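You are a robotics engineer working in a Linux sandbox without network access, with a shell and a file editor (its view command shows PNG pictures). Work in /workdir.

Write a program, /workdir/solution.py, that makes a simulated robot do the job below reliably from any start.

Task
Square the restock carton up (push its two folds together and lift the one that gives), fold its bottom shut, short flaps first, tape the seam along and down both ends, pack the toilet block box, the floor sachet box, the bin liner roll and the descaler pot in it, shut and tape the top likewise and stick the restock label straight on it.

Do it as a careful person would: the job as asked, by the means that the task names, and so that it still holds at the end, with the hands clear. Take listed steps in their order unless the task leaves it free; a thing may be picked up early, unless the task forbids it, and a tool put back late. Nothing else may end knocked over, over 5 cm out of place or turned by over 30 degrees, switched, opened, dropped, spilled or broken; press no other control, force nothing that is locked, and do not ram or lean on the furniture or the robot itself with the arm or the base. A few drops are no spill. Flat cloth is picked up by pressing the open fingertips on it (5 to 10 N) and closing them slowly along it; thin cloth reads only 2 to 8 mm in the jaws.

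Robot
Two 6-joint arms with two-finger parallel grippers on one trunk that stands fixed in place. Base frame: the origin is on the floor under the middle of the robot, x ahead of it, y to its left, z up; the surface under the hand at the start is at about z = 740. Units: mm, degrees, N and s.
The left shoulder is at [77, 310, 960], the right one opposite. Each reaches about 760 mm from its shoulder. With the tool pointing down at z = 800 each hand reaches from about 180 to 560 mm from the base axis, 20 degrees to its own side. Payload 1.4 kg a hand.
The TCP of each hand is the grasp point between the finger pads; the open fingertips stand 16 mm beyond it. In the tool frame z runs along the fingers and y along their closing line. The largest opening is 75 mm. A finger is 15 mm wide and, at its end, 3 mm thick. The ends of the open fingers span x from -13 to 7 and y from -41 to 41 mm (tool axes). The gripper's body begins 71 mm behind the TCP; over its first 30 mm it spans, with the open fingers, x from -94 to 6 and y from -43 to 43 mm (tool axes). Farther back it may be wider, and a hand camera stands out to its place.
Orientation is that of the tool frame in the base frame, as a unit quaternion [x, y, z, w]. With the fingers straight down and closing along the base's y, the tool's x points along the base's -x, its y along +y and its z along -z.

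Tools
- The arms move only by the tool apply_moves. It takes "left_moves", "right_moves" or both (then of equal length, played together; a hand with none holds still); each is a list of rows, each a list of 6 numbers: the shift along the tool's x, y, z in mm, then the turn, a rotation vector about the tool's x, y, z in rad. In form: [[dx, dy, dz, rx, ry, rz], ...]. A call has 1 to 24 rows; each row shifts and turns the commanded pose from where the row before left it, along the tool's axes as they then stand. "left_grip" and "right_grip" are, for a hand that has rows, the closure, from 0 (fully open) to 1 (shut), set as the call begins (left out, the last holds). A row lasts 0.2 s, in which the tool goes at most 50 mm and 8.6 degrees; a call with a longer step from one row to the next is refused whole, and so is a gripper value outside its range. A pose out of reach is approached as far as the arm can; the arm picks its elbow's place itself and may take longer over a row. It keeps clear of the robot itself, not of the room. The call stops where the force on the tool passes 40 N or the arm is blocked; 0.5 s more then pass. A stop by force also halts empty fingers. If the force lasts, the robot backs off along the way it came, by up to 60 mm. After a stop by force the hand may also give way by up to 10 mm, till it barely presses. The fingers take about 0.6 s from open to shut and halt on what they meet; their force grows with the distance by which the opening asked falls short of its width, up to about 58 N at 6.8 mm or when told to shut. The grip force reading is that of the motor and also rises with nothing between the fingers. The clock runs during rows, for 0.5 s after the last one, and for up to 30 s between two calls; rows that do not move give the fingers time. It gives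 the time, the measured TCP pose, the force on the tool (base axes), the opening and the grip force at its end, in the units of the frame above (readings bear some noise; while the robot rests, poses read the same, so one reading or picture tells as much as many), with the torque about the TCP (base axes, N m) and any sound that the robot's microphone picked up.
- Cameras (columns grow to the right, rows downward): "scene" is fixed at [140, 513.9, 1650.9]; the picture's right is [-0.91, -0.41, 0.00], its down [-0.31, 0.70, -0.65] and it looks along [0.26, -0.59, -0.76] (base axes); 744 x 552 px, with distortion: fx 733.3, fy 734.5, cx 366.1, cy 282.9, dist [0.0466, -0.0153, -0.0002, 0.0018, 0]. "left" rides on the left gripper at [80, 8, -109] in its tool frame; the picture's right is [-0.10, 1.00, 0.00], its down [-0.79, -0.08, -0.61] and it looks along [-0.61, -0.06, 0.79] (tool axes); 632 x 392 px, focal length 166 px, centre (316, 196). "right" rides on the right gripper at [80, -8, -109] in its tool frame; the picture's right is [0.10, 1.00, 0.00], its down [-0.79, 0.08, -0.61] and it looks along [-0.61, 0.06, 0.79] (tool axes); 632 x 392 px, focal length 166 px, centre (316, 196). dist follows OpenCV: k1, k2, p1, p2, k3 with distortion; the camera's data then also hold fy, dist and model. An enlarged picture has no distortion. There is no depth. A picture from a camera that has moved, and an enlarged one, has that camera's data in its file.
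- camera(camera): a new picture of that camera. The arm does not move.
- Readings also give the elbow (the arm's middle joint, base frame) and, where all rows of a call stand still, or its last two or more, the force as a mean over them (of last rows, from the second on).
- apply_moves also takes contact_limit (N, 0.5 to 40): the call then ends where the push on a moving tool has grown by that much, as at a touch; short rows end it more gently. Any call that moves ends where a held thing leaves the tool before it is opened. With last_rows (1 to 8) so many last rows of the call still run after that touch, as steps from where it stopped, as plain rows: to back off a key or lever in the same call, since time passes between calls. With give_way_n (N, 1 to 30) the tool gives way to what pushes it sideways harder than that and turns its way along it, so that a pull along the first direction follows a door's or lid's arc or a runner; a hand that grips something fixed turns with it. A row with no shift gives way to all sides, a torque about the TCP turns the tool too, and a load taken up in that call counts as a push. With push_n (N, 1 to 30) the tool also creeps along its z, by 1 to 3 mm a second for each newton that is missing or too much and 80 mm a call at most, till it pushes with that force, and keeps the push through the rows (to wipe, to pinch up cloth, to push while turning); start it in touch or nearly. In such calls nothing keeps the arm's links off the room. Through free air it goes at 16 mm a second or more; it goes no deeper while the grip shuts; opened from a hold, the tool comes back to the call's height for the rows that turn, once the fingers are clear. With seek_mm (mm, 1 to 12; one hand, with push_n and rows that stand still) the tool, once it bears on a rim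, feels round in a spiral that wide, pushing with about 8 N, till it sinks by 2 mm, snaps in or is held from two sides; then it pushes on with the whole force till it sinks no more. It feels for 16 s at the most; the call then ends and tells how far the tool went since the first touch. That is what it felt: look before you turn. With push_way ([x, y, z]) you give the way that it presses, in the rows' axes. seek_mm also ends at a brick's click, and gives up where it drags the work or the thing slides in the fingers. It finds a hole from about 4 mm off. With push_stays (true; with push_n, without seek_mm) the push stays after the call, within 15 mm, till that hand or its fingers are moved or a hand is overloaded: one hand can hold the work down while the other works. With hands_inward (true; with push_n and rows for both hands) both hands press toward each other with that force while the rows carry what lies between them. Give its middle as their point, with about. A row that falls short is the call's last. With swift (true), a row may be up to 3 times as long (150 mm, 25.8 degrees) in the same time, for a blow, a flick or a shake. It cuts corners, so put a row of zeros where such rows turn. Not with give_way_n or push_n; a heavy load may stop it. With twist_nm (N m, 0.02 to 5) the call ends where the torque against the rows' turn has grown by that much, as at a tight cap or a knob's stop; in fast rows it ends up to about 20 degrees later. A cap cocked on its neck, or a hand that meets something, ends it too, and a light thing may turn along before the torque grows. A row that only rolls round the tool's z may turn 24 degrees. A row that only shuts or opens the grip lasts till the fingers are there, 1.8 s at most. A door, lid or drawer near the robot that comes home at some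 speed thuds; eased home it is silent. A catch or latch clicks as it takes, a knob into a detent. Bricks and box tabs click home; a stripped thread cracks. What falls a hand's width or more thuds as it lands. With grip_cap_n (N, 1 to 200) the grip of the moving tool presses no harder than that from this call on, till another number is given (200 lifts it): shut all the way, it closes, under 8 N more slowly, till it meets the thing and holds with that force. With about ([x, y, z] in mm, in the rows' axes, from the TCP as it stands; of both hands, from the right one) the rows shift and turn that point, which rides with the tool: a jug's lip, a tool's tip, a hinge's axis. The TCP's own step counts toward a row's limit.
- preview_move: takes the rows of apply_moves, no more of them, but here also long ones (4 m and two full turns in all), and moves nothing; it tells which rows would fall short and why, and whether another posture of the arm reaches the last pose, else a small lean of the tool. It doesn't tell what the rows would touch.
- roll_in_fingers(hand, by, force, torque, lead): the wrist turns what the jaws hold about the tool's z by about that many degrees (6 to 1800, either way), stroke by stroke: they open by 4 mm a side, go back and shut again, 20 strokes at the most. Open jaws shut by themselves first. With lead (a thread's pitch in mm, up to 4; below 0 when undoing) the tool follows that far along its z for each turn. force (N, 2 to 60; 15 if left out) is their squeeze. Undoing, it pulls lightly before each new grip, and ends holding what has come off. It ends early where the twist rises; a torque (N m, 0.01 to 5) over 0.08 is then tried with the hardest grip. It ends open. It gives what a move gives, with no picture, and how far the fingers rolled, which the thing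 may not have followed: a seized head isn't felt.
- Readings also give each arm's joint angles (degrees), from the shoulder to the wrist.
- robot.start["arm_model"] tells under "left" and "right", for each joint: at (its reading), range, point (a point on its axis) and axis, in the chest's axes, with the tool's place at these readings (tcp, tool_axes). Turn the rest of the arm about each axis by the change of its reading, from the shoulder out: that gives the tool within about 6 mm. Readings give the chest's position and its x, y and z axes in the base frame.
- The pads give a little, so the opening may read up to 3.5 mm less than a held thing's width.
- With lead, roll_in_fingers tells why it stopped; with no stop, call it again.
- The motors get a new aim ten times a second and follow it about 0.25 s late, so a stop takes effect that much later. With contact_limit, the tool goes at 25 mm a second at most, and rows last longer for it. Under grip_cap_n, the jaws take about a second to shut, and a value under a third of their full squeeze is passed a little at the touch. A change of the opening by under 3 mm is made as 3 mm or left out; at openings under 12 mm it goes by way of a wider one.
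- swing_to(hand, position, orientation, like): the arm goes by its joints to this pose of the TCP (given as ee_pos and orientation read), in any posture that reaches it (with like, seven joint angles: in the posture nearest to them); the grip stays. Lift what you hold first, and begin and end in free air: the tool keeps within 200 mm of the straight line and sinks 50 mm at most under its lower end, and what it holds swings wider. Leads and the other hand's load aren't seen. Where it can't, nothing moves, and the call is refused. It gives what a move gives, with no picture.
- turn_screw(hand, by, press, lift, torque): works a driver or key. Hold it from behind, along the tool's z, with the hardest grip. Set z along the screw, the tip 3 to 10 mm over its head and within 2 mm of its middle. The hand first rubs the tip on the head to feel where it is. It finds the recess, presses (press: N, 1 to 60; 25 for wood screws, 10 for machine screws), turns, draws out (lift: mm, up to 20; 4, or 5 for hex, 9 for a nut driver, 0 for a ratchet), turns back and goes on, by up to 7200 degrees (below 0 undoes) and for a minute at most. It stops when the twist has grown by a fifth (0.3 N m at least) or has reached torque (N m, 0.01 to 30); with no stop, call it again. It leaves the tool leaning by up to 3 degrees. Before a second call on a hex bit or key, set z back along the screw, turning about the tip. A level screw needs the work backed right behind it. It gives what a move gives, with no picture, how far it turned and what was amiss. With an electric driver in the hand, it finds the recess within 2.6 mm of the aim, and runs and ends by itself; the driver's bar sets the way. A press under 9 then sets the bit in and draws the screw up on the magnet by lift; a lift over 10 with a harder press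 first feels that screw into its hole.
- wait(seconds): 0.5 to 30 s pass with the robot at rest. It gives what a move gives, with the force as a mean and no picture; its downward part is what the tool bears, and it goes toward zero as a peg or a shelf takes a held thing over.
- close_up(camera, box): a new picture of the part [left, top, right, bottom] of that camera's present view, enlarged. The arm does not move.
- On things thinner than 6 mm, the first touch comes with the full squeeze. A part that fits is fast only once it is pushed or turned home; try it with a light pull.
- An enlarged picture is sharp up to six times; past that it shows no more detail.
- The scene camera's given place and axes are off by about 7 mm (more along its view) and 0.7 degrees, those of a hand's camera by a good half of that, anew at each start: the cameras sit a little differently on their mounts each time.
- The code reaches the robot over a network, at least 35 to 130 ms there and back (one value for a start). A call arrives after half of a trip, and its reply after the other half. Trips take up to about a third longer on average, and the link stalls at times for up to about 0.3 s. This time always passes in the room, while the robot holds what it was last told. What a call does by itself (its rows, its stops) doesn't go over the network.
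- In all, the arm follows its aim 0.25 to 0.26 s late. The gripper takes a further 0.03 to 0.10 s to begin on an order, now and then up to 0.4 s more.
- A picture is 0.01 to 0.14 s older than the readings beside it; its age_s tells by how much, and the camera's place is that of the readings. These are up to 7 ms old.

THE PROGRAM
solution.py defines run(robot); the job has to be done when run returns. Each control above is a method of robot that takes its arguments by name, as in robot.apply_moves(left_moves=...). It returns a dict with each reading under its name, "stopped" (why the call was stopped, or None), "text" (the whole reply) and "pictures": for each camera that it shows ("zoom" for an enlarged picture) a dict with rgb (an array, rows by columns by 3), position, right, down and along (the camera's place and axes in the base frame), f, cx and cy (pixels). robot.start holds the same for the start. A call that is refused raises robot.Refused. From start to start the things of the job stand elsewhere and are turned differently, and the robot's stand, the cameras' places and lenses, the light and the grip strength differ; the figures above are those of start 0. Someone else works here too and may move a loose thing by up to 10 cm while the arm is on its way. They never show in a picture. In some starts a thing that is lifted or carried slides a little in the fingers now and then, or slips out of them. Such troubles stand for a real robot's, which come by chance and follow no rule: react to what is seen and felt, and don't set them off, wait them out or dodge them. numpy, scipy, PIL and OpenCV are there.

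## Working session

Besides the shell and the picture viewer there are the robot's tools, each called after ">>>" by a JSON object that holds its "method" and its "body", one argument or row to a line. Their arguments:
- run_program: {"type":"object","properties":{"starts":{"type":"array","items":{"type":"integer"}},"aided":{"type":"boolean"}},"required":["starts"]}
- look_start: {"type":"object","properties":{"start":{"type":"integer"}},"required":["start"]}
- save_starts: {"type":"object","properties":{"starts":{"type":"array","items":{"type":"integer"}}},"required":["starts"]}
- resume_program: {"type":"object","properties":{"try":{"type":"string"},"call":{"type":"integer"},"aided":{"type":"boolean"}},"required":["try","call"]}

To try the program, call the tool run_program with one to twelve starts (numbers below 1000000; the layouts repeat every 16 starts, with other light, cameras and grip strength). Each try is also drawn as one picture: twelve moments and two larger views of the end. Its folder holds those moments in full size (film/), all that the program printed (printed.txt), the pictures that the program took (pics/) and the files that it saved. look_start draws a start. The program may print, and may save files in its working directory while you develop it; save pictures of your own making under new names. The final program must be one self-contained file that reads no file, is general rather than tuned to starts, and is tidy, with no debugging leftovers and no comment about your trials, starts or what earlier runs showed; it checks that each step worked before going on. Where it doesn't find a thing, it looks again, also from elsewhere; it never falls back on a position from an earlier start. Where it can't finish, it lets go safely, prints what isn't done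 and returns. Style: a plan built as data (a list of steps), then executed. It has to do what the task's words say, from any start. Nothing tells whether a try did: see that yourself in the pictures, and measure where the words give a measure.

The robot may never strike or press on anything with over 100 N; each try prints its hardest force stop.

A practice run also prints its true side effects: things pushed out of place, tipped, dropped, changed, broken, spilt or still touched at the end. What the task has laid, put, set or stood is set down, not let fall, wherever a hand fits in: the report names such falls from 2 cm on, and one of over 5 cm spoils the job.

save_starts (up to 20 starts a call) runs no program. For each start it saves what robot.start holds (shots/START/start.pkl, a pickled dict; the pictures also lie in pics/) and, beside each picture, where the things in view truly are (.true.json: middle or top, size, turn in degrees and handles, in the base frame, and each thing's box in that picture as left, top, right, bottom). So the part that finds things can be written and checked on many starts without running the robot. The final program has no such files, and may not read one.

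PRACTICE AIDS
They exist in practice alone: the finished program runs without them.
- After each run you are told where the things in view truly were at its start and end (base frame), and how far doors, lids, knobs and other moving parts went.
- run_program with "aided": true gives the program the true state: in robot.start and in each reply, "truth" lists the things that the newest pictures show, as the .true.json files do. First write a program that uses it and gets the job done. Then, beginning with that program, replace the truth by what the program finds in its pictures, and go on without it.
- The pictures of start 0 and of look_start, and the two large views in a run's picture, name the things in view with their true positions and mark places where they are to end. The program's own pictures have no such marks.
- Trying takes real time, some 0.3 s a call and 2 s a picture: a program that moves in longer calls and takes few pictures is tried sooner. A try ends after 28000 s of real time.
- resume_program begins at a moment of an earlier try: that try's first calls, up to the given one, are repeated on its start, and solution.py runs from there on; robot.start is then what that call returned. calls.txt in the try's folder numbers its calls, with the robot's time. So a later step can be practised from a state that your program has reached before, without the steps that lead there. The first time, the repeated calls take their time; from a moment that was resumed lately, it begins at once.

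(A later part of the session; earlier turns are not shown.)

```bash
cd /workdir; cat job.py | sed -n 1,400p
```

```text
from scene import *
from itertools import islice


class Opening(Carrying):
    """Making room, squaring the carton up and turning it."""

    @staticmethod
    def beside(path, point, way):
        """Where a fingertip comes in, presses at a point of a thing that goes along a path, and leaves;
        and the ways in which it presses. The path rests for two moments at either end."""
        ways, back, over = path[:, :3, :3] @ way, np.zeros((len(path), 1)), np.zeros((len(path), 1))
        back[[0, 1, -2, -1]], over[[0, -1]] = 19, 30
        return place(path, point) - back * ways + over * UP, ways

    def clamp(self, tracks, ways, force, width=0):
        """Take the carton between the hands, lead it along their tracks and let it go."""
        left, right = self.arms
        self.gather([tracks[left][0], tracks[right][0]], (width, width))
        for arm in self.arms:
            arm.point = TIP - np.sign(tracks[arm][2, :3, 1] @ ways[arm][2]) * np.array([0, width / 2, 0])
        self.move({arm: track[1:3] for arm, track in tracks.items()}, mm=9)
        spans = []
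        for k in range(2, len(tracks[left]) - 2):
            self.move({arm: track[k] for arm, track in tracks.items()}, {arm: force * ways[arm][k] for arm in tracks}, mm=13, deg=4)
            spans.append(np.linalg.norm(left.working - right.working))
            if k % 2: self.watch(f'clamped {spans[-1]:.0f}', 650, (left.tip + right.tip) / 2)
            if spans[-1] < spans[0] - 8 - force:
                raise Failed('the carton has slipped from between the hands')
        self.unclamp(tracks)
        left.point = right.point = TIP

    def unclamp(self, tracks):
        self.move({arm: [arm.now, *shifted(arm.now, (track[-2:] - track[-3])[:, :3, 3])] for arm, track in tracks.items()},
                  dict.fromkeys(tracks, np.zeros((3, 3))), mm=10)

    def sliding(self, name, goal, grips, steep):
        """The tracks in which two fingertips slide a thing over the table, the ways in which they press, and the score.
        The grips give each hand a point on the thing and a way to press."""
        path = np.array([between(self.at[name], goal, t) for t in np.linspace(-0.5, 1.5, 9).clip(0, 1)])
        room, tracks, ways, scores = [[*TRUNK, *self.room(name), *self.shape(T)] for T in path], {}, {}, []
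        others = [block(pose(point), (150, 150, 2000)) for point in place(path, grips[1][0])]
        for arm, grip in zip(self.arms, grips):
            points, ways[arm] = self.beside(path, *grip)
            bite = ways[arm] @ STANCES[:, :, 2].T + 0.35 * (ways[arm] @ STANCES[:, :, 0].T).clip(None, 0)
            tracks[arm], score = arm.stroke(points, [near + [other] for near, other in zip(room, others)], arm.hand(0, 20),
                                            4 * unit(ways[arm] - steep * UP) @ STANCES[:, :, 2].T - 1e5 * (bite < -0.1))
            others = [arm.body(T, 0, 55) for T in tracks[arm]]
            scores.append(score)
        return tracks, ways, min(scores)

    def move_carton(self, goal):
        tracks, ways, score = self.sliding('carton', goal, [([side * (LONG / 2 + 5), 45, 10], [-side, 0, 0]) for side in (1, -1)], 0.6)
        self.note('shove', 'both', 'score', score, tracks[self.left][2, :3, 2], tracks[self.right][2, :3, 2])
        if score <= 0:
            raise Failed('the hands cannot reach to slide the carton')
        self.clamp(tracks, ways, 8)
        self.box = goal
        self.look('carton', 50, 20)

    def astray(self, goal, slack=48):
        return np.linalg.norm(step(goal, self.box) * [1, 1, 0, 0, 0, 200]) > slack

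    def restore(self, turn):
        """Slide the carton back to its station if it has strayed, and if shut flaps hold it square."""
        goal = self.facing(self.station, self.box[2, 3], turn)
        if self.form.corner == 90 and self.astray(goal, 70):
            self.move_carton(goal)

    def dragging(self, goal):
        """Ways to slide the flat carton by two spots on its top, the handiest first."""
        x, y = grid(np.arange(100, -261, -60), [-100, -30, 30, 100])
        spots = np.c_[x, y, 0 * x + 8]
        ends = place(np.array([self.at['flat carton'], goal]), spots)
        strain = [np.abs(np.linalg.norm(ends[..., :2] - [60, 300 * arm.side], axis=-1) - 360).max(0) ** 2 / 1e4
                  + (260 - ends[..., 0].min(0)).clip(0) / 20 + np.abs(y) / 200 for arm in self.arms]
        costs = strain[0][:, None] + strain[1] + np.abs(ends[0, :, None, 1] - ends[0, :, 1] - 280) / 40
        for pair in np.transpose(np.unravel_index(np.argsort(costs, axis=None)[:3], costs.shape)):
            self.note('spots', spots[pair, :2].ravel())
            yield self.sliding('flat carton', goal, [(spot, -UP) for spot in spots[pair]], 0)

    def move_flat(self, goal, tracks):
        """Press two fingertips on the flat carton and draw it along."""
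        self.gather([track[0] for track in tracks.values()], (0, 0))
        self.confirm('flat carton')
        self.move({arm: track[1:3] for arm, track in tracks.items()}, mm=9)
        self.move({arm: track[2] for arm, track in tracks.items()}, dict.fromkeys(tracks, -5 * UP))
        self.watch('pressed', 650, goal[:3, 3])
        ways = {arm: np.diff(place(track[2:-2], TIP), axis=0) for arm, track in tracks.items()}
        self.move({arm: track[3:-2] for arm, track in tracks.items()},
                  {arm: 2.2 * way / np.linalg.norm(way, axis=1, keepdims=True).clip(4) - 5 * UP for arm, way in ways.items()}, mm=9, deg=4)
        self.watch('drawn', 650, goal[:3, 3])
        self.unclamp(tracks)
        self.at['flat carton'] = goal
        self.look('flat carton', 60, 25)

    def squaring(self, flat):
        """For each hand: the best track along which to open a flat carton, the point that does it, and its score."""
        along, near = flat[:3, 0], flat[:3, 1]
        inward, away, flip = grid([24, 30, 36, 43], np.arange(-10, 51, 6), [1, -1])
        arc = np.array([0, 30, 60, 90, 115, 140])
        paths = {self.left: [[FOLD_A + 12, 0, 60], [FOLD_A + 12, 0, 1], [FOLD_A - 5, 0, 1]],
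                 self.right: np.r_[[[FOLD_C - 22, 0, 60], [FOLD_C - 22, 0, 0]], np.c_[FOLD_B - 175 * cos(arc), 0 * arc, 7 + 165 * sin(arc)]]}
        plans = {}
        for arm, path in paths.items():
            way = -UP - arm.side * np.outer(np.tan(np.radians(inward)), along) - np.outer(np.tan(np.radians(away)), near)
            point = TIP - np.outer(flip, [0, 20, 0]) * (arm is self.right)
            tracks = pose(place(flat, path), axes(way, flip[:, None] * near)[:, None], point[:, None])
            scores = arm.rate(tracks, [[*TRUNK, *self.room('flat carton')]] * len(path), arm.hand(40 * (arm is self.right), 35))
            liking = -np.abs(away - 16) / 80 - np.abs(inward - (43 if arm is self.left else 30)) / 25
            k = np.argmax(np.where(scores > 0, scores.clip(None, 1) + liking, scores - 9))
            plans[arm] = tracks[k], point[k], min(scores[k], (arm.strength(tracks[k, 1], -arm.side * along) - 14) / 3.5)
        return plans

    def squarable(self, flat):
        return min(score for _, _, score in self.squaring(flat).values())

    def choose_station(self):
        """The spot nearest to the arms' favourite where the carton has room to stand and turn."""
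        spots = np.transpose(grid(np.arange(400, 490, 10), np.arange(-190, -80, 10), [TABLE + 20]))
        lack = (140 - self.inside(spots)).clip(0) + (185 - clearance(spots[:, None] + [NONE, 40 * UP], 0, self.room('flat carton')[1:])).clip(0)
        self.station = spots[np.argmin(2 * lack + np.linalg.norm(spots[:, :2] - STATION, axis=1)), :2]

    def flat_move(self):
        """The nearest pose to which the flat carton can be slid and at which both hands reach its folds well, and the hands' tracks."""
        flat = self.at['flat carton']
        x, y, turn = grid(*[np.arange(-200, 201, 25)] * 2, np.arange(-45, 46, 15))
        poses = pose(flat[:3, 3] + np.c_[x, y, 0 * x], spin(UP, turn) @ flat[:3, :3])
        rim = dotted(rectangle(FOLD_C, FOLD_A, -136, 136, 4), 60)[0]
        here, there, room = place(flat, rim), place(poses, rim), self.room('flat carton')[1:]
        away, gap = np.linalg.norm(there - here, axis=-1).mean(1), clearance(here, 0, room)
        free = np.all([clearance(here + t * (there - here), 0, room) > min(30, gap + 30 * t) for t in (0.25, 0.5, 0.75, 1)], 0)
        free &= (self.inside(there).min(1) > -20) & (away > 1)
        goals = (goal for goal in poses[free][np.argsort(away[free])] if self.squarable(goal) > 1.1)
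        for goal in islice(goals, 10):
            self.note('flat goal', step(flat, goal) * [1, 1, 1, 57, 57, 57])
            for tracks, _, score in self.dragging(goal):
                self.note('nudge', 'both', 'score', score, tracks[self.left][2, :3, 2], tracks[self.right][2, :3, 2])
                if score > 0.4:
                    return goal, tracks
        raise Failed('there is no place to square the carton up')

    def clear_goods(self, flats, hands=()):
        """Move the goods that lie where the hands, the flat carton or the opened one need room, or that it would shut in."""
        keep_out = [*self.keep_out(), *hands] + [block(flat, (440, 300, 200), [-80, 0, 0]) for flat in flats]
        with self.without('flat carton', *GOODS):
            keep_out += [arm.body(plan[0][1], 40, 15) for arm, plan in self.squaring(flats[-1]).items()]
            guns = [T for T in (self.at['tape gun'], self.gun_readying()[3]) if T is not None]
        keep_out += [(place(T, GUN[:, :3]), GUN[:, 3] + 32) for T in guns]
        box = self.facing(self.station, UPRIGHT, PACKING)
        for name in [*GOODS] * 2:
            later = max(self.on_table(arm, name, self.at[name][None], self.grips(name)[0], carton(box, WIDEST)).max()
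                        for arm in self.arms)
            if self.intrusion(name, keep_out) > 5 or later < 0.2:
                way = self.staging(name, box, keep_out, 0.45)
                if way[0] > 0.12:
                    self.carry(name, *way)

    def make_room(self):
        """Choose where the carton is to stand, clear the goods from there and slide the flat carton within reach."""
        if 'carton' in self.at:
            return
        if self.attempt > 1:
            self.ready_gun()
        for _ in range(4):
            flat = self.at['flat carton']
            with self.without(*GOODS):
                self.choose_station()
                if self.squarable(flat) > 0.5:
                    break
                goal, tracks = self.flat_move()
            self.clear_goods([between(flat, goal, t) for t in np.linspace(0, 1, 4)],
                             [arm.body(T, 0, 15) for arm, track in tracks.items() for T in track[1:-1:2]])
            self.move_flat(goal, tracks)
        self.clear_goods([self.at['flat carton']])
        self.choose_station()
        self.note('station', self.station)

    def square_up(self):
        """Push the two folds together, lift the one that gives, and bend the walls over till they stay square."""
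        left, right = self.arms
        if 'carton' in self.at:
            return
        plans = self.squaring(self.at['flat carton'])
        self.note('square', 'both', 'score', min(plan[2] for plan in plans.values()))
        if min(score for _, _, score in plans.values()) < 0.25:
            raise Failed('the hands cannot reach the folds')
        self.gather([track[0] for track, _, _ in plans.values()], (0, 40))
        self.confirm('flat carton')
        flat, right.point = self.at['flat carton'], plans[right][1]
        along = flat[:3, 0]

        def to(arm, point):
            return pose(point, plans[arm][0][0, :3, :3], arm.point)

        def arc(angles, lower=0):
            angles, lower = np.asarray(angles), np.asarray(lower)
            return to(right, fold + np.outer(172 - 172 * cos(angles) - 0.5 * lower, along) + np.outer(172 * sin(angles) - lower, UP))

        def squeeze(force, track):
            track = np.reshape(track, (-1, 4, 4))
            self.move({left: [left.aim] * len(track), right: track}, {left: -force * along - 8 * UP, right: force * along}, mm=4)
            if (right.working - place(right.aim, right.point)) @ along > 12 + force:
                self.slips += 1
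                raise Failed('a fingertip has slipped off its fold')
            return np.linalg.norm(left.working - right.working)

        spots = {left: place(flat, [FOLD_A + 11, 0, 0]), right: place(flat, [FOLD_C - 16, 0, 0])}
        self.move({arm: to(arm, spot + np.outer([25, 8], UP)) for arm, spot in spots.items()}, mm=10)
        self.move({arm: to(arm, spot) for arm, spot in spots.items()}, dict.fromkeys(self.arms, -2 * UP), mm=3)
        table = right.working[2]
        self.note('table', left.working, right.working)
        if max(table, left.working[2]) > TABLE + 12:
            raise Failed('a fingertip has not come down on the table')
        self.move({left: to(left, left.working), right: to(right, right.working + 6 * UP)}, {left: -8 * UP, right: NONE})
        fold = np.r_[(left.working - (FOLD_A - FOLD_C + 4) * along)[:2], table + 5]
        self.go(right, to(right, fold), mm=4)
        self.go(right, to(right, fold + 3 * along), push=3 * along, mm=4)
        fold, hardest, miss = right.working - 1.5 * along, min(24, *[arm.strength(arm.now, -arm.side * along) for arm in self.arms]), 0
        hook = np.outer([-10, -12, -10, -4, 2], along) + np.outer([4, 24, 0, 0, 0], UP)
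        for rise in np.array([7.5, 8.5, 6.5, 9.2]) - 0.8 * (self.slips % 3):
            fold[2] = table + rise
            for _ in range(8):
                self.go(right, to(right, fold + hook - miss * UP), push=np.zeros((5, 3)), mm=6)
                self.note(rise, right.working - fold, 'miss', miss)
                if abs(right.working[2] - fold[2]) < 1:
                    break
                miss += 0.7 * (right.working[2] - fold[2])
            squeeze(4, right.aim)
            shut = squeeze(10, to(right, right.working - 1.5 * along + UP))
            squeeze(hardest, shifted(right.aim, 10 * UP))
            self.go(right, arc([8, 14]), mm=4)
            squeeze(10, arc([22, 30]))
            span = squeeze(6, arc([37, 44, 50], [1, 4, 7]))
            self.watch('lifted', 600, flat[:3, 3] - 85 * along)
            self.note(shut, span)
            if span < shut - 29:
                break
            squeeze(4, arc([40, 30, 20, 10, 0]))
        else:
            raise Failed('the flat carton does not give')
        flat = shifted(flat, along * ((left.working - flat[:3, 3]) @ along - FOLD_A))
        angles = np.arange(55, 91, 5)
        forces = np.interp(angles, [35, 60, 90], [7, 4, 3])[:, None] * along
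        self.move({left: [left.aim] * len(angles), right: arc(angles, np.interp(angles, [35, 80], [0, 20]))},
                  {left: -forces - 6 * UP, right: forces - 3 * UP}, mm=15)
        self.move({left: left.aim, right: right.aim}, {left: NONE, right: along - 12 * UP})
        if np.linalg.norm(right.working - place(right.aim, right.point)) > 40:
            squeeze(3, arc(np.arange(80, -1, -10)))
            raise Failed('the carton has not opened')
        self.flat, self.form = self.at.pop('flat carton'), Form(corner=80)
        self.box = pose(place(flat, [-15, 0, WIDE / 2]), axes(flat[:3, 1], along))
        self.go(left, shifted(left.aim, 25 * along + 30 * UP))
        self.park(left)
        self.watch('pressed', 600, flat[:3, 3] + 80 * UP)
        self.go(right, shifted(arc(np.arange(95, 141, 5), 18), -10 * along), push=-5 * UP, mm=10)
        self.watch('over', 600, flat[:3, 3] + 80 * UP)
        self.go(right, shifted(arc(np.arange(135, 84, -5), 18), -10 * along), push=-2 * UP, mm=15)
        self.go(right, [shifted(right.aim, 25 * UP - 8 * along), shifted(right.aim, 55 * UP - 50 * along)], push=NONE, mm=12)
        right.point = TIP
        self.box = shifted(self.box, -30 * along)
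        self.look('carton', 50, 15)

    def stand_up(self, height, turn):
        """Tip the carton, which lies open toward the robot, upright by its upper long flap."""
        arm, start, goal = self.right, self.box, self.facing(self.station, height, turn)
        if start[2, 2] > 0.5:
            return
        edge = np.array([0, WIDE / 2 + 2, TABLE - goal[2, 3]])
        here = pose(place(start, edge), start[:3, :3])
        there = pose(place(goal, edge), goal[:3, :3] @ spin([1, 0, 0], -90))
        pivots = np.array([here] * 4 + [shifted(here, 22 * UP), shifted(there, 22 * UP)] + [there] * 5)
        skew, flip = grid(np.arange(-45, 46, 15), [1, -1])
        corners = np.transpose(grid([-122, 122], [-87], [edge[2], 50]))
        plans = []
        for tip, top in zip(*grid([28, 36, 45], [62, 70, 80, 90])):
            angles = np.r_[0, 0, tip / 2, tip, tip, 50, 50, top, (top + 90) / 2, 90, 90]
            boxes = pivots @ pose(NONE, spin([1, 0, 0], angles), edge)
            loose = spin([-1, 0, 0], angles - angles.clip(tip, top))
            jaws = loose @ (spin([0, 1, 0], skew) @ axes(-UP, flip[:, None] * [1, 0, 0]))[:, None]
            tracks = boxes @ pose([-WIDE / 2 * cos(self.form.corner), -WIDE / 2, RIM[3] + 62], jaws)
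            tracks[:, [0, -1]] = tracks[:, [0, -1]] @ pose(-55 * UP)
            scores = arm.rate(tracks, [[*TRUNK, *self.room(), *self.shape(T)[:-2]] for T in boxes], arm.hand(50))
            scores = np.minimum(scores, 0.5 + clearance(place(boxes, corners), 0, self.room()[1:]).min() / 30)
            merit = np.where(scores > 0, scores.clip(None, 0.8) - np.abs(skew) / 200 + (tip + top) / 150, scores - 9)
            plans.append((merit.max(), tracks[merit.argmax()], top))
        merit, track, top = max(plans, key=lambda plan: plan[0])
        self.note('stand up', 'right', 'score', merit, 'top', top, 'z', track[0, :3, 2].round(1))
        if merit < -1:
            raise Failed('the right hand cannot reach to stand the carton up')
        self.park(self.left)
        self.reach(arm, track[0], 60)
        track[:5] = self.confirm('carton', [arm]) @ track[:5]
        self.go(arm, track[1:4], mm=11)
        self.pinch(arm)
        self.watch('pinched')
        self.maybe = [(goal, self.form)]
        self.go(arm, track[4:7], mm=15, deg=4)
        self.go(arm, track[7], mm=10, deg=3)
        self.watch('tipped')
        self.go(arm, arm.aim, width=18)
        self.go(arm, track[8:10], mm=10)
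        self.go(arm, arm.aim, width=44)
        self.go(arm, shifted(track[10], 10 * UP), mm=14)
        self.box, self.maybe = goal, [(goal @ pose(edge, spin([1, 0, 0], -90), edge), self.form)]
        self.look('carton', 40, 15)
        if self.box[2, 2] < 0.5:
            raise Failed('the carton has fallen back')

    def turn_over(self):
        """Clamp the carton's end walls with the pads of two fingers, close to the near side so that its weight
        helps, give it a quarter turn and set it down on its side."""
        if self.box[2, 2] < 0.5:
            return
        goal = self.facing(self.station + [30, 0], self.box[2, 3], TURNING)
        if self.astray(goal):
            self.move_carton(goal)
        start, form, axis = self.box @ pose(NONE, spin([1, 0, 0], 180)), Form(lower=SHUT), np.array([0, -56, 9])
        roll, height, part = np.transpose([(0, 127, 0)] * 3 + [(6, 160, 0.1), (22, 194, 0.2), (45, 210, 0.2), (68, 202, 0.2),
                                                              (84, 174, 0.2)] + [(90, 141, 1)] * 3)
        spots = place(start, axis) + part[:, None] * (goal[:3, 3] - place(start, axis))
        path = pose(np.c_[spots[:, :2], TABLE + height], spin(start[:3, 0], roll) @ start[:3, :3], axis)
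        tracks, ways = {}, {}
        for arm in self.arms:
            points, ways[arm] = self.beside(path, axis + [arm.side * (LONG / 2 + 2), 0, 0], [-arm.side, 0, 0])
            facing = STANCES[:, :, 1] @ ways[arm][0]
            most, k = grid([55, 68, 84], np.flatnonzero(np.abs(facing) > 0.62))
            turns = spin(start[:3, 0], np.minimum(roll, most[:, None])) @ STANCES[k, None]
            pads = TIP - np.outer(np.sign(facing[k]), [0, 37, 0])
            clear = pose(points - 14 * ways[arm], turns, pads[:, None])
            track = self.best(arm, clear, [carton(T, form) for T in path], arm.hand(74), 'turn the carton', most / 100)
            tracks[arm] = shifted(track, 14 * ways[arm])
            self.note(ways[arm][0] @ track[0, :3, :3], np.degrees(np.linalg.norm(step(track[0], track[-1])[3:])))
        self.maybe = [(path[-1], form)]
        self.clamp(tracks, ways, 10, 74)
        self.maybe, self.box, self.form = [(self.box, self.form)], path[-1], form
        self.watch('set down')
        self.look('carton', 50, 15)
        if self.box[2, 2] > 0.5:
            raise Failed('the carton has not turned')


class Closing(Opening):
    """Folding and taping the upper end of the carton."""

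    def flap_point(self, k, angles, radii, along, out=5):
        """Points just outside (or inside) an upper flap at these angles, and the ways in which a finger presses there."""
        frames = self.box @ flap_frame(k, angles) @ pose(np.stack(np.broadcast_arrays(out, along, radii), -1))
        return frames[:, :3, 3], -np.sign(out) * frames[:, :3, 0]

    def taping_pose(self):
        return self.facing(np.array([max(self.station[0], STATION[0]), self.station[1]]), self.box[2, 3], TAPING)

    def bears(self, arm, what):
        """Check that a hand which presses on the flaps has come down to the carton's top, and no farther."""
        self.note('bears', arm.name, place(np.linalg.inv(self.box), arm.tip) - TOP * UP)
        if not -22 < arm.tip[2] - self.box[2, 3] - TOP < 22:
            raise Failed(f'{what} not lie flat')

    def pinch_track(self, k, angles, others, boxes=None):
        """Poses in which the left hand holds the end of a long flap at these angles; first and last stand back."""
        side, boxes = 1 if k == 2 else -1, np.array([self.box] * len(angles)) if boxes is None else boxes
        skew, flip = grid(np.arange(30, 91, 5), [1, -1])
        jaws = pose([0, -100 * side, 64], spin([side, 0, 0], skew) @ axes(-UP, flip[:, None] * [0, 1, 0]))
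        tracks = boxes @ flap_frame(k, np.array(angles)) @ jaws[:, None]
        tracks[:, [0, -1]] = tracks[:, [0, -1]] @ pose(-50 * UP)
        shapes = [self.shape(T, upper=(90, 90, *self.form.upper[2:])) for T in boxes]
        shapes = [shape[:3 * k + 1] + shape[3 * k + 2:] + more for shape, more in zip(shapes, others)]
        return self.best(self.left, tracks, shapes, self.left.hand(24, 20), 'hold a long flap')

    def astride(self, faces, shapes, gape):
        """Bring each hand, with open jaws, over its flap. Returns the tracks in which the pad of one finger, which does
        not slip as its back would, follows the points on that flap's face; and the ways in which the pads press."""
        room, faces, plans = [[*TRUNK, *self.room(), *shape] for shape in shapes], dict(zip(self.arms, faces)), []
        for order in (self.arms, self.arms[::-1]):
            others, tracks, scores = [block(self.box, (300, 300, 2000), [-160 * order[0].side, 0, 0])] * len(room), {}, []
            for arm in order:
                points, ways = faces[arm]
                facing = STANCES[:, :, 1] @ ways[0]
                liking = 6 * (ways @ STANCES[:, :, 2].T).clip(None, 0.2) + 3 * np.abs(facing) - 1e5 * (np.abs(facing) < 0.6)
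                tracks[arm], score = arm.stroke(points, [near + [other] for near, other in zip(room, others)], arm.hand(gape, 30),
                                                liking, TIP - np.outer(np.sign(facing), [0, gape / 2, 0]))
                others = [arm.body(T, gape, 40) for T in tracks[arm]]
                scores.append(score)
            plans.append((min(scores), tracks))
        score, tracks = max(plans, key=lambda plan: plan[0])
        self.note('astride', 'both', 'score', score, *[(faces[arm][1][k] @ tracks[arm][k, :3, :3] * 10).round() for arm in self.arms for k in (2, -1)])
        if score < -0.4:
            raise Failed('the hands cannot reach the flaps')
        self.gather([tracks[arm][0] for arm in self.arms], (gape, gape))
        moved = self.confirm('carton')
        return {arm: moved @ tracks[arm] for arm in self.arms}, {arm: ways for arm, (_, ways) in faces.items()}

    def spread(self):
        """Bend both long flaps outward at once, so that they are out of the way of the short ones and of the goods.
        On a further try, each in turn gets the longer lever."""
        lean, angles = self.form.upper, np.array([16, 16, 2, -12, -23, -34, -45])
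        if lean[0] > 30 or lean[2] < 0 and not self.attempt:
            return
        self.restore(PACKING)
```

```bash
cd /workdir; cat job.py | sed -n 401,776p
```

```text
        levers = (68, 68) if not self.attempt else (74, 52) if self.attempt % 2 else (52, 74)
        faces = [self.flap_point(k, angles, np.r_[115, [lever] * 6], 5 - 0.7 * (90 - self.form.corner), -2) for k, lever in zip((2, 3), levers)]
        tracks, ways = self.astride(faces, [self.shape(upper=(*lean[:2], a, a)) for a in angles.clip(None, 0)], 66)
        self.reform(upper=(*lean[:2], SPREAD, SPREAD))
        self.move(tracks, {arm: way * np.interp(-angles, [0, 15], [0, 6 + min(self.attempt, 2)])[:, None] for arm, way in ways.items()}, mm=8)
        self.watch('spread')
        self.move({arm: [track[2], track[1], shifted(track[0], 10 * ways[arm][2] + 15 * UP)] for arm, track in tracks.items()},
                  dict.fromkeys(self.arms, np.zeros((3, 3))), mm=12)
        self.watch('free')

    def fold_short(self):
        """Bend both short flaps in at once, so far that they spring back to lie nearly flat. The pads
        press a little toward the sharper corners, which brings a skewed carton square."""
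        left, right = self.arms
        if min(self.form.upper[:2]) > 50:
            return
        self.restore(FOLDING)
        angles, long = np.r_[-8, -8, np.linspace(0, 120, 10)], self.form.upper[2:]
        radii, along = np.r_[115, np.interp(angles[1:], [45, 120], [68, 60])], np.interp(self.form.corner, [60, 85, 90], [24, 10, 0])
        shapes = [self.shape(upper=(*[max(a, 0) + 8] * 2, 0, 0), corner=90) for a in angles]
        tracks, ways = self.astride([self.flap_point(k, angles, radii, along, 2) for k in (0, 1)], shapes, 36)
        forces = np.interp(angles, [0, 15, 60, 100], [0, 3.5, 7, 5])[:, None]
        self.maybe = [(self.box, self.form._replace(upper=(68, 68, *long), corner=90))]
        for part in (slice(5), slice(5, None)):
            self.move({arm: track[part] for arm, track in tracks.items()}, {arm: (way * forces)[part] for arm, way in ways.items()}, mm=8)
            self.watch('short in')
            lags = [(place(arm.aim, TIP) - arm.tip) @ way[part][-1] for arm, way in ways.items()]
            self.note('lag', np.array(lags))
            if max(lags) > 40 or sum(lags) > (60 if part.start else 24):
                raise Failed('a short flap is caught')
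        self.form = self.maybe.pop()[1]
        self.move({arm: shifted(arm.aim, 75 * UP + 10 * arm.side * self.box[:3, 0]) for arm in self.arms}, dict.fromkeys(self.arms, NONE), mm=15)
        self.watch('free')
        before = self.box
        self.look('carton')
        if abs(step(before, self.box)[0]) > 32:
            self.expect((0, 68, *long), (68, 0, *long))
            raise Failed('a short flap has pushed the carton away')

    def bend_near(self):
        """Hold both short flaps down with the right hand while the left bends the near flap over them
        and draws the carton round by it."""
        left, right = self.arms
        if self.form.upper[2] > 35:
            return
        self.restore(FOLDING)
        goal, box = self.taping_pose(), self.box
        head, lean = np.arange(-20, 21, 5), self.form.upper[2]
        bar = pose(place(box, [56, -15, RIM[0] + 2]), leaning(heading(box[:3, 0]) + head, 39, 180), TIP)
        bar = self.best(right, shifted(bar[:, None], np.outer([50, 0], UP)), [self.shape(upper=(115, 115, 0, -60))] * 2,
                        right.hand(0, 20), 'hold the short flaps', -np.abs(head) / 20)
        boxes = np.array([box] * 6 + [between(box, goal, 0.5)] + [goal] * 3)
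        track = self.pinch_track(2, [lean, lean, 20, 38, 66, 38, 38, 38, 57, 57], [[right.body(bar[1], 0)]] * 4 + [[]] * 6, boxes)
        self.gather([track[0], bar[0]], (50, 0))
        self.go(left, track[1], mm=15)
        self.pinch(left)
        self.go(left, track[1], push=-7 * UP)
        self.go(right, bar[1], push=-3 * UP, mm=8)
        self.watch('barred')
        self.expect((76, 76, 22, self.form.upper[3]), (88, 88, 55, self.form.upper[3]))
        self.go(left, track[2:4], push=-6 * UP, mm=6, deg=3)
        self.go(right, shifted(bar[1] @ pose(-20 * UP), 80 * UP), push=NONE, mm=12)
        self.go(left, track[4], push=-5 * UP, mm=6, deg=3)
        self.form = self.maybe.pop()[1]
        self.watch('bent')
        self.go(left, track[5], push=NONE, mm=8, deg=4)
        self.box, self.maybe = goal, [(box, self.form)]
        self.go(left, track[6:8], mm=10, deg=3)
        self.go(left, track[8], push=-5 * UP, mm=6, deg=3)
        self.watch('turned')
        self.look('carton', 40, 20, [right])

    def shut_near(self):
        """Press the near flap shut with the right hand, once the carton stands as taping needs it."""
        left, right = self.arms
        goal = self.taping_pose()
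        self.note('off goal', step(goal, self.box) * [1, 1, 1, 57, 57, 57])
        if self.astray(goal):
            self.let_go()
            self.move_carton(goal)
        angles = np.r_[30, 45, 57, 70, 80, 90]
        points, ways = self.flap_point(2, angles, 64, 70)
        forces = ways * np.array([0, 0, 3, 5, 6, 9])[:, None]
        shapes = [self.shape(upper=(90, 90, max(a, 55) + 8, self.form.upper[3])) + [left.body()] for a in angles]
        track = self.stroke(right, points, shapes, right.hand(0, 20), 'fold a long flap')
        self.reach(right, track[0], 0)
        self.go(right, track[1:3], push=forces[1:3], mm=8)
        if left.push.any():
            self.go(left, left.aim, push=NONE, width=30)
            self.go(left, left.aim @ pose(-50 * UP), mm=12)
        self.go(right, track[3:], push=forces[3:], mm=8)
        self.watch('near shut')
        self.bears(right, 'the near flap does')
        self.reform(upper=(90, 90, 90, self.form.upper[3]))
        self.look('carton', arms=[left])

    def bend_far(self):
        """Bend the far flap in with the left hand, far enough to stay leaning."""
        left, right = self.arms
        lean = self.form.upper[3]
        if lean > 0:
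            return
        track = self.pinch_track(3, [lean, lean, 25, 50, 70, 50, 36, 36], [[right.body()]] * 8)
        self.reach(left, track[0], 50)
        self.go(left, track[1], mm=15)
        self.pinch(left)
        self.expect((88, 88, 60, 36))
        self.go(left, track[2:5], push=np.outer([-5, -5, -5], UP), mm=6, deg=3)
        self.form, self.maybe = self.form._replace(upper=(90, 90, 90, 36)), []
        self.watch('bent')
        self.go(left, track[5:7], push=NONE, mm=8, deg=4)
        self.go(left, left.aim, width=30)
        self.go(left, track[7], mm=12)

    def shut_far(self):
        """Shut the far flap with the open left hand, which then bears on both sides of the seam."""
        left, right, box = self.left, self.right, self.box
        angles = np.r_[10, 30, 45, 60, 75, 90]
        points, ways = self.flap_point(3, angles, 64, 85)
        tilt, flip = grid(np.arange(0, 61, 10), [0, 180])
        tracks = pose(points + 22 * box[:3, 1] + 2 * ways, leaning(heading(box[:3, 0]) + 180, tilt, flip)[:, None], TIP)
        track = self.best(left, tracks, [self.shape(upper=SHUT) + [right.body()]] * 6, left.hand(44, 25), 'hold the flaps')
        self.reach(left, track[0], 44)
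        self.go(left, track[1:], push=ways[1:] * np.array([0, 2.5, 5, 6.5, 10])[:, None], mm=8)
        self.move({left: left.aim, right: right.aim}, {left: -15 * UP, right: NONE})
        self.go(right, shifted(right.aim, 40 * UP), mm=12)
        self.watch('held')
        self.bears(left, 'the long flaps do')
        self.reform(upper=SHUT)
        self.look('carton', arms=[right])

    def roll(self, frame, path, hold, cant=0):
        """Lead the gun's roller along rows of (x, z, lean, push along the seam, push down), while the left
        hand keeps the carton where it is. Returns how often the tape was heard to unroll."""
        left, right, seam = self.left, self.right, frame[:3, 0]
        x, z, lean, along, down = np.transpose(path)
        self.move({right: gun_pose(frame, x, z, lean, cant) @ TAPING_GRIP, left: [left.aim] * len(x)},
                  {right: np.outer(along, seam) - np.outer(down, UP), left: -np.outer(0.65 * along, seam) - hold * UP}, mm=7, deg=3)
        self.roller(path[-1])
        if np.linalg.norm(right.working - place(right.aim, right.point)) > 28:
            raise Failed('the roller is stuck')
        return self.heard.count('rip')

    def hold_aside(self):
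        """Move the left hand from the seam to where it holds the carton out of the tape gun's way."""
        left, right, box = self.left, self.right, self.box
        ahead = [(10, 10, 95), (60, 10, 110), (112, 10, 128), (144, 0, 145), (134, -20, 155), (134, -62, 155), (140, -60, 115)]
        bodies = [right.body(gun_pose(box, *row) @ TAPING_GRIP, berth=70) for row in ahead]
        x, k = grid([20, 60, 95], np.flatnonzero(STANCES[:, 2, 2] < -0.5))
        spots = pose(place(box, np.c_[x, 0 * x - 55, 0 * x + TOP + 2]), STANCES[k], TIP)
        hold = self.best(left, spots[:, None], [self.shape() + bodies], left.hand(0, 30), 'hold the carton', -x / 200)[0]
        self.go(left, left.aim, push=NONE)
        self.go(left, shifted(left.aim, 25 * UP + 10 * box[:3, 0]), mm=10)
        self.reach(left, shifted(hold, 25 * UP), 0)
        self.go(left, hold, mm=8)
        self.go(left, hold, push=-8 * UP)
        self.watch('half')

    def tape(self):
        """Roll one strip up the near end wall, along the seam and down the far end wall, and cut it there."""
        left, right, box = self.left, self.right, self.box
        self.fetch('tape gun', right, TAPING_GRIP)
        right.point = place(np.linalg.inv(TAPING_GRIP), NONE)
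        self.reach(right, gun_pose(box, -165, -66, 80) @ TAPING_GRIP)
        self.roll(box, [(-135, -66, 80, 0, 0), (-133, -66, 80, 5, 0)], 15)
        frame = box @ pose([place(np.linalg.inv(box), right.working)[0] + 133, 0, 0])
        near = self.roll(frame, [(-133, -7, 80, 5, -0.8)], 15)
        if not near:
            raise Failed('the tape does not take on the end wall')
        self.roll(frame, [(-135, -7, 80, 0, 0), (-141, 0, 82, 0, 0), (-139, 20, 85, 0, 0), (-128, 28, 88, 0, 0), (-111, 28, 90, 0, 0)], 15)
        along = self.roll(frame, [(-111, 14, 90, 0, 1), (-111, 11, 90, 0, 7)], 12)
        frame = frame @ pose([0, 0, place(np.linalg.inv(box), right.working)[2] - TOP - 11])
        along += self.roll(frame, [(-60, 11, 92, 0.5, 7)], 12) + self.roll(frame, [(10, 11, 95, 0.5, 7)], 12)
        self.hold_aside()
        along += self.roll(frame, [(112, 11, 128, 0.5, 7)], 8)
        self.roll(frame, [(112, 12, 130, 0, 0), (120, 24, 134, 0, 0), (140, 20, 140, 0, 0), (150, 2, 148, 0, 0), (148, -16, 155, 0, 0)], 12, 3)
        far = self.roll(frame, [(136, -16, 155, 0, 0), (134, -16, 155, -4.5, 0)], 15, 3)
        frame = frame @ pose([place(np.linalg.inv(frame), right.working)[0] - 134, 0, 0])
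        far += self.roll(frame, [(134, -66, 155, -4.5, 0.5)], 15, 3)
        self.note('rips', near, along, far)
        for lean in (130, 122, 114):
            self.roll(frame, [(max(136, 122 + 12 * cos(lean) + 28.6 * sin(lean)), -64, lean, -4.5, 0)], 15)
            if 'snap' in self.heard:
                break
        self.roll(frame, [(140, -62, lean, 0, 0), (160, -50, 125, 0, 0), (165, 35, 115, 0, 0)], 5)
        self.go(left, left.aim, push=NONE)
        self.go(left, shifted(left.aim, 40 * UP), mm=10)
        self.reform(taped=True)
        self.watch('taped')
        self.park(left)
        self.set_down()
        views = self.look('carton', 40, 15)
        self.watch('taped2', 400)
        seam = self.shows(views, place(self.box, dotted(rectangle(-115, 115, -8, 8, TOP), 10)[0]), 'orange')
        self.note('seam', seam)
        if seam < 0.6 or not far:
            raise Failed('the tape does not cover the seam and both ends')


class Job(Closing):
    """The whole job."""

    def labelling(self, box):
        """The best way to lay the label on the carton at this pose: its score, the arm and the grip."""
        tilt, skew, flip = grid([15, 22, 29, 36], np.arange(-45, 46, 15), [1, -1])
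        grips = pose([0, -44, 0], spin(UP, skew) @ axes(np.c_[0 * tilt, cos(tilt), -sin(tilt)], flip[:, None] * [1, 0, 0]), TIP)
        picks, puts, ways = self.at['label'] @ grips, box @ LABEL_PLACE @ grips, []
        room = [[*TRUNK, *self.room(), *self.shape(box)]] * 3
        for arm in self.arms:
            scores = np.minimum(*[arm.rate(np.stack([T @ pose(-50 * UP), T, shifted(T, 70 * UP)], 1), room, arm.hand(width, bare))
                                  for T, width, bare in ((picks, 24, 30), (puts, 10, 50))])
            scores = np.where(scores > 0, scores.clip(None, 0.9) - np.abs(skew) / 100 - np.abs(tilt - 25) / 100, scores - 1)
            ways.append((scores.max(), arm, grips[scores.argmax()]))
        return max(ways, key=lambda way: way[0])

    def present(self):
        """Move the carton to where a hand can lay the label on it."""
        x, y, turn = grid([-40, 0, 40], [-80, -40, 0], [75, 90, 105])
        boxes = pose(np.c_[self.station + np.c_[x, y], 0 * x + UPRIGHT], spin(UP, turn))
        rim = place(boxes, dotted(rectangle(-122, 122, -87, 87, 0), 60)[0])
        boxes = boxes[(clearance(rim, 0, self.room()[1:]) > 20) & (self.inside(rim).min(1) > 0)]
        merits = [self.labelling(box)[0] - np.linalg.norm(step(self.box, box) * [1, 1, 1, 0, 0, 100]) / 600 for box in boxes]
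        if merits and max(merits) > self.labelling(self.box)[0] + 0.1:
            self.move_carton(boxes[np.argmax(merits)])

    def peel_label(self):
        """Pinch the label by its free end and lift it off its feeder."""
        if self.label:
            return
        score, arm, grip = self.labelling(self.box)
        self.note('label', arm.name, 'score', score, grip[:3, 2])
        if score < -1:
            raise Failed('no hand can bring the label to the carton')
        self.park(self.other(arm))
        self.reach(arm, self.at['label'] @ grip @ pose(-50 * UP), 26)
        self.confirm('label', [arm])
        pick = self.at['label'] @ grip
        self.go(arm, pick, mm=10)
        self.settle(arm, place(pick, TIP))
        self.go(arm, arm.aim, width=0)
        self.watch('pinched', 300, pick[:3, 3], arm.name)
        self.go(arm, shifted(pick, 95 * UP), mm=6)
        self.watch('peeled', 300, arm.tip, arm.name)
        points = place(self.at['label'], filled(LABEL))
        left_behind = self.shows(self.glance(points, arms=[arm]), points, 'white')
        self.note('left behind', left_behind)
        if left_behind > 0.7:
            raise Failed('the label is still on its feeder')
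        x, y = grid([-30, 0, 30], [0, 30])
        arm.held = np.c_[place(np.linalg.inv(grip), np.c_[x, y - 10, -25 - y]), np.full(6, 22)]
        self.label = arm, grip

    def dabbing(self, arm, points, others):
        """The best track in which a fingertip comes down on these points of the label, and its score."""
        points = place(self.box @ LABEL_PLACE, np.c_[points, np.zeros(len(points))])
        stances = STANCES[STANCES[:, 2, 2] < -0.5]
        tracks = pose(points, stances[:, None], TIP)
        scores = arm.rate(tracks, [[*TRUNK, *self.room(), *self.shape(), *others]] * len(points), arm.hand(0, 30))
        scores = np.where(scores > 0, scores.clip(None, 1) - stances[:, 2, 2], scores)
        self.note('dab', arm.name, 'score', scores.max(), stances[scores.argmax(), :, 2])
        return tracks[scores.argmax()], scores.max()

    def press(self, arm, T):
        self.go(arm, [shifted(T, 22 * UP), shifted(T, 6 * UP)], mm=16)
        self.go(arm, [T, T], push=np.outer([2, 7], -UP))

    def lift(self, arm):
        self.go(arm, [arm.aim, shifted(arm.aim, 22 * UP)], push=np.zeros((2, 3)), mm=11)

    def lay_label(self):
        """Bring the label's hanging end down on the carton first, lay the rest after it, and hold it
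        down with the other hand while the fingers come off its glue."""
        if not self.label:
            return
        arm, grip = self.label
        helper, droop = self.other(arm), np.array([60, 44, 33, 22, 11, 0])
        way = self.box @ LABEL_PLACE @ pose(np.c_[0 * droop, 97 - 97 * cos(droop.clip(0, 44)), 105 * sin(droop)]) @ grip
        self.reach(arm, way[0])
        self.watch('over', 400)
        arm.held = NOTHING
        self.go(arm, way[1:], mm=6)
        self.go(arm, arm.aim, push=-3 * UP)
        self.watch('laid', 400)
        track, score = self.dabbing(helper, [(0, 30)], [arm.body(width=12, berth=60)])
        if score > 0:
            self.reach(helper, shifted(track[0], 22 * UP), 0)
            self.press(helper, track[0])
        self.go(arm, arm.aim, push=NONE, width=12)
        self.label = None
        self.watch('opened', 400)
        self.go(arm, [way[-1] @ pose(-25 * UP), way[-1] @ pose(-60 * UP)], mm=6)
        self.watch('let go', 400)
        self.lift(helper)

    def smooth_label(self):
        """Press the label down all over, and see that it lies on the carton's top."""
        self.clear()
        self.look('carton')
        points = [(0, 0), (24, -38), (-24, -38), (-24, 0), (-24, 38), (24, 38), (24, 0)]
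        arm, (track, score) = max(((arm, self.dabbing(arm, points, [])) for arm in self.arms), key=lambda way: way[1][1])
        if score <= 0:
            raise Failed('no hand can reach the label')
        self.reach(arm, shifted(track[0], 22 * UP), 0)
        for T in track:
            self.press(arm, T)
            self.lift(arm)
        self.watch('dabbed', 400)
        T, shares, _ = MODELS['stuck label'].fit(self.look('carton'), self.box @ LABEL_PLACE, 30, 20)
        off = step(self.box @ LABEL_PLACE, T)
        self.note('stuck', off[:2], np.degrees(off[5]), shares * 100)
        if shares[0] < 0.6:
            raise Failed('the label is not on the carton')
        if abs(np.degrees(off[5])) > 8:
            print(f'The label is stuck {abs(np.degrees(off[5])):.0f} degrees askew.')


class Step(NamedTuple):
    what: str
    action: Callable
    args: tuple = ()
    back: int = 0       # how many earlier steps a failure undoes


def closing(end):
    return [Step('lay the tape gun ready', Job.ready_gun),
            Step(f'spread the long {end} flaps', Job.spread),
            Step(f'fold the short {end} flaps in', Job.fold_short, back=1),
            Step(f'bend the near {end} flap over them', Job.bend_near, back=1),
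            Step(f'shut the near {end} flap', Job.shut_near),
            Step(f'bend the far {end} flap', Job.bend_far, back=1),
            Step(f'shut the far {end} flap', Job.shut_far, back=2),
            Step(f'tape the {end}', Job.tape, back=7)]


PLAN = [Step('find the things', Job.take_stock),
        Step('make room for the carton', Job.make_room),
        Step('square the carton up', Job.square_up, back=1),
        Step('stand it bottom up', Job.stand_up, (ON_FLAPS, FOLDING)),
        *closing('bottom'),
        Step('lay the carton on its side', Job.turn_over),
        Step('stand it on its bottom', Job.stand_up, (UPRIGHT, PACKING)),
        Step('spread the long top flaps', Job.spread),
        *[Step(f'pack the {name}', Job.pack, (name,)) for name in GOODS],
        *closing('top'),
        Step('put the tape gun back', Job.return_gun),
        Step('turn the carton for the label', Job.present),
        Step('peel the label off', Job.peel_label),
        Step('lay the label on the carton', Job.lay_label),
        Step('press the label down', Job.smooth_label),
        Step('draw the hands clear', Job.clear)]
TRIES = 5


def execute(job, k=0):
    failures = [0] * len(PLAN)
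    while k < len(PLAN):
        what, action, args, back = PLAN[k]
        job.attempt = sum(failures[k:k + 2])
        job.begin(k, what)
        try:
            action(job, *args)
            k += 1
        except (Failed, job.robot.Refused) as trouble:
            print(f'Could not {what}: {trouble}.')
            job.trouble(trouble)
            failures[k] += 1
            job.recover()
            if failures[k] == TRIES:
                print('Not done: ' + '; '.join(later.what for later in PLAN[k:]) + '.')
                return
            k = k - back if 'carton' in job.at else min(k, 1)
    print('The job is done.')


def run(robot):
    execute(Job(robot))
```

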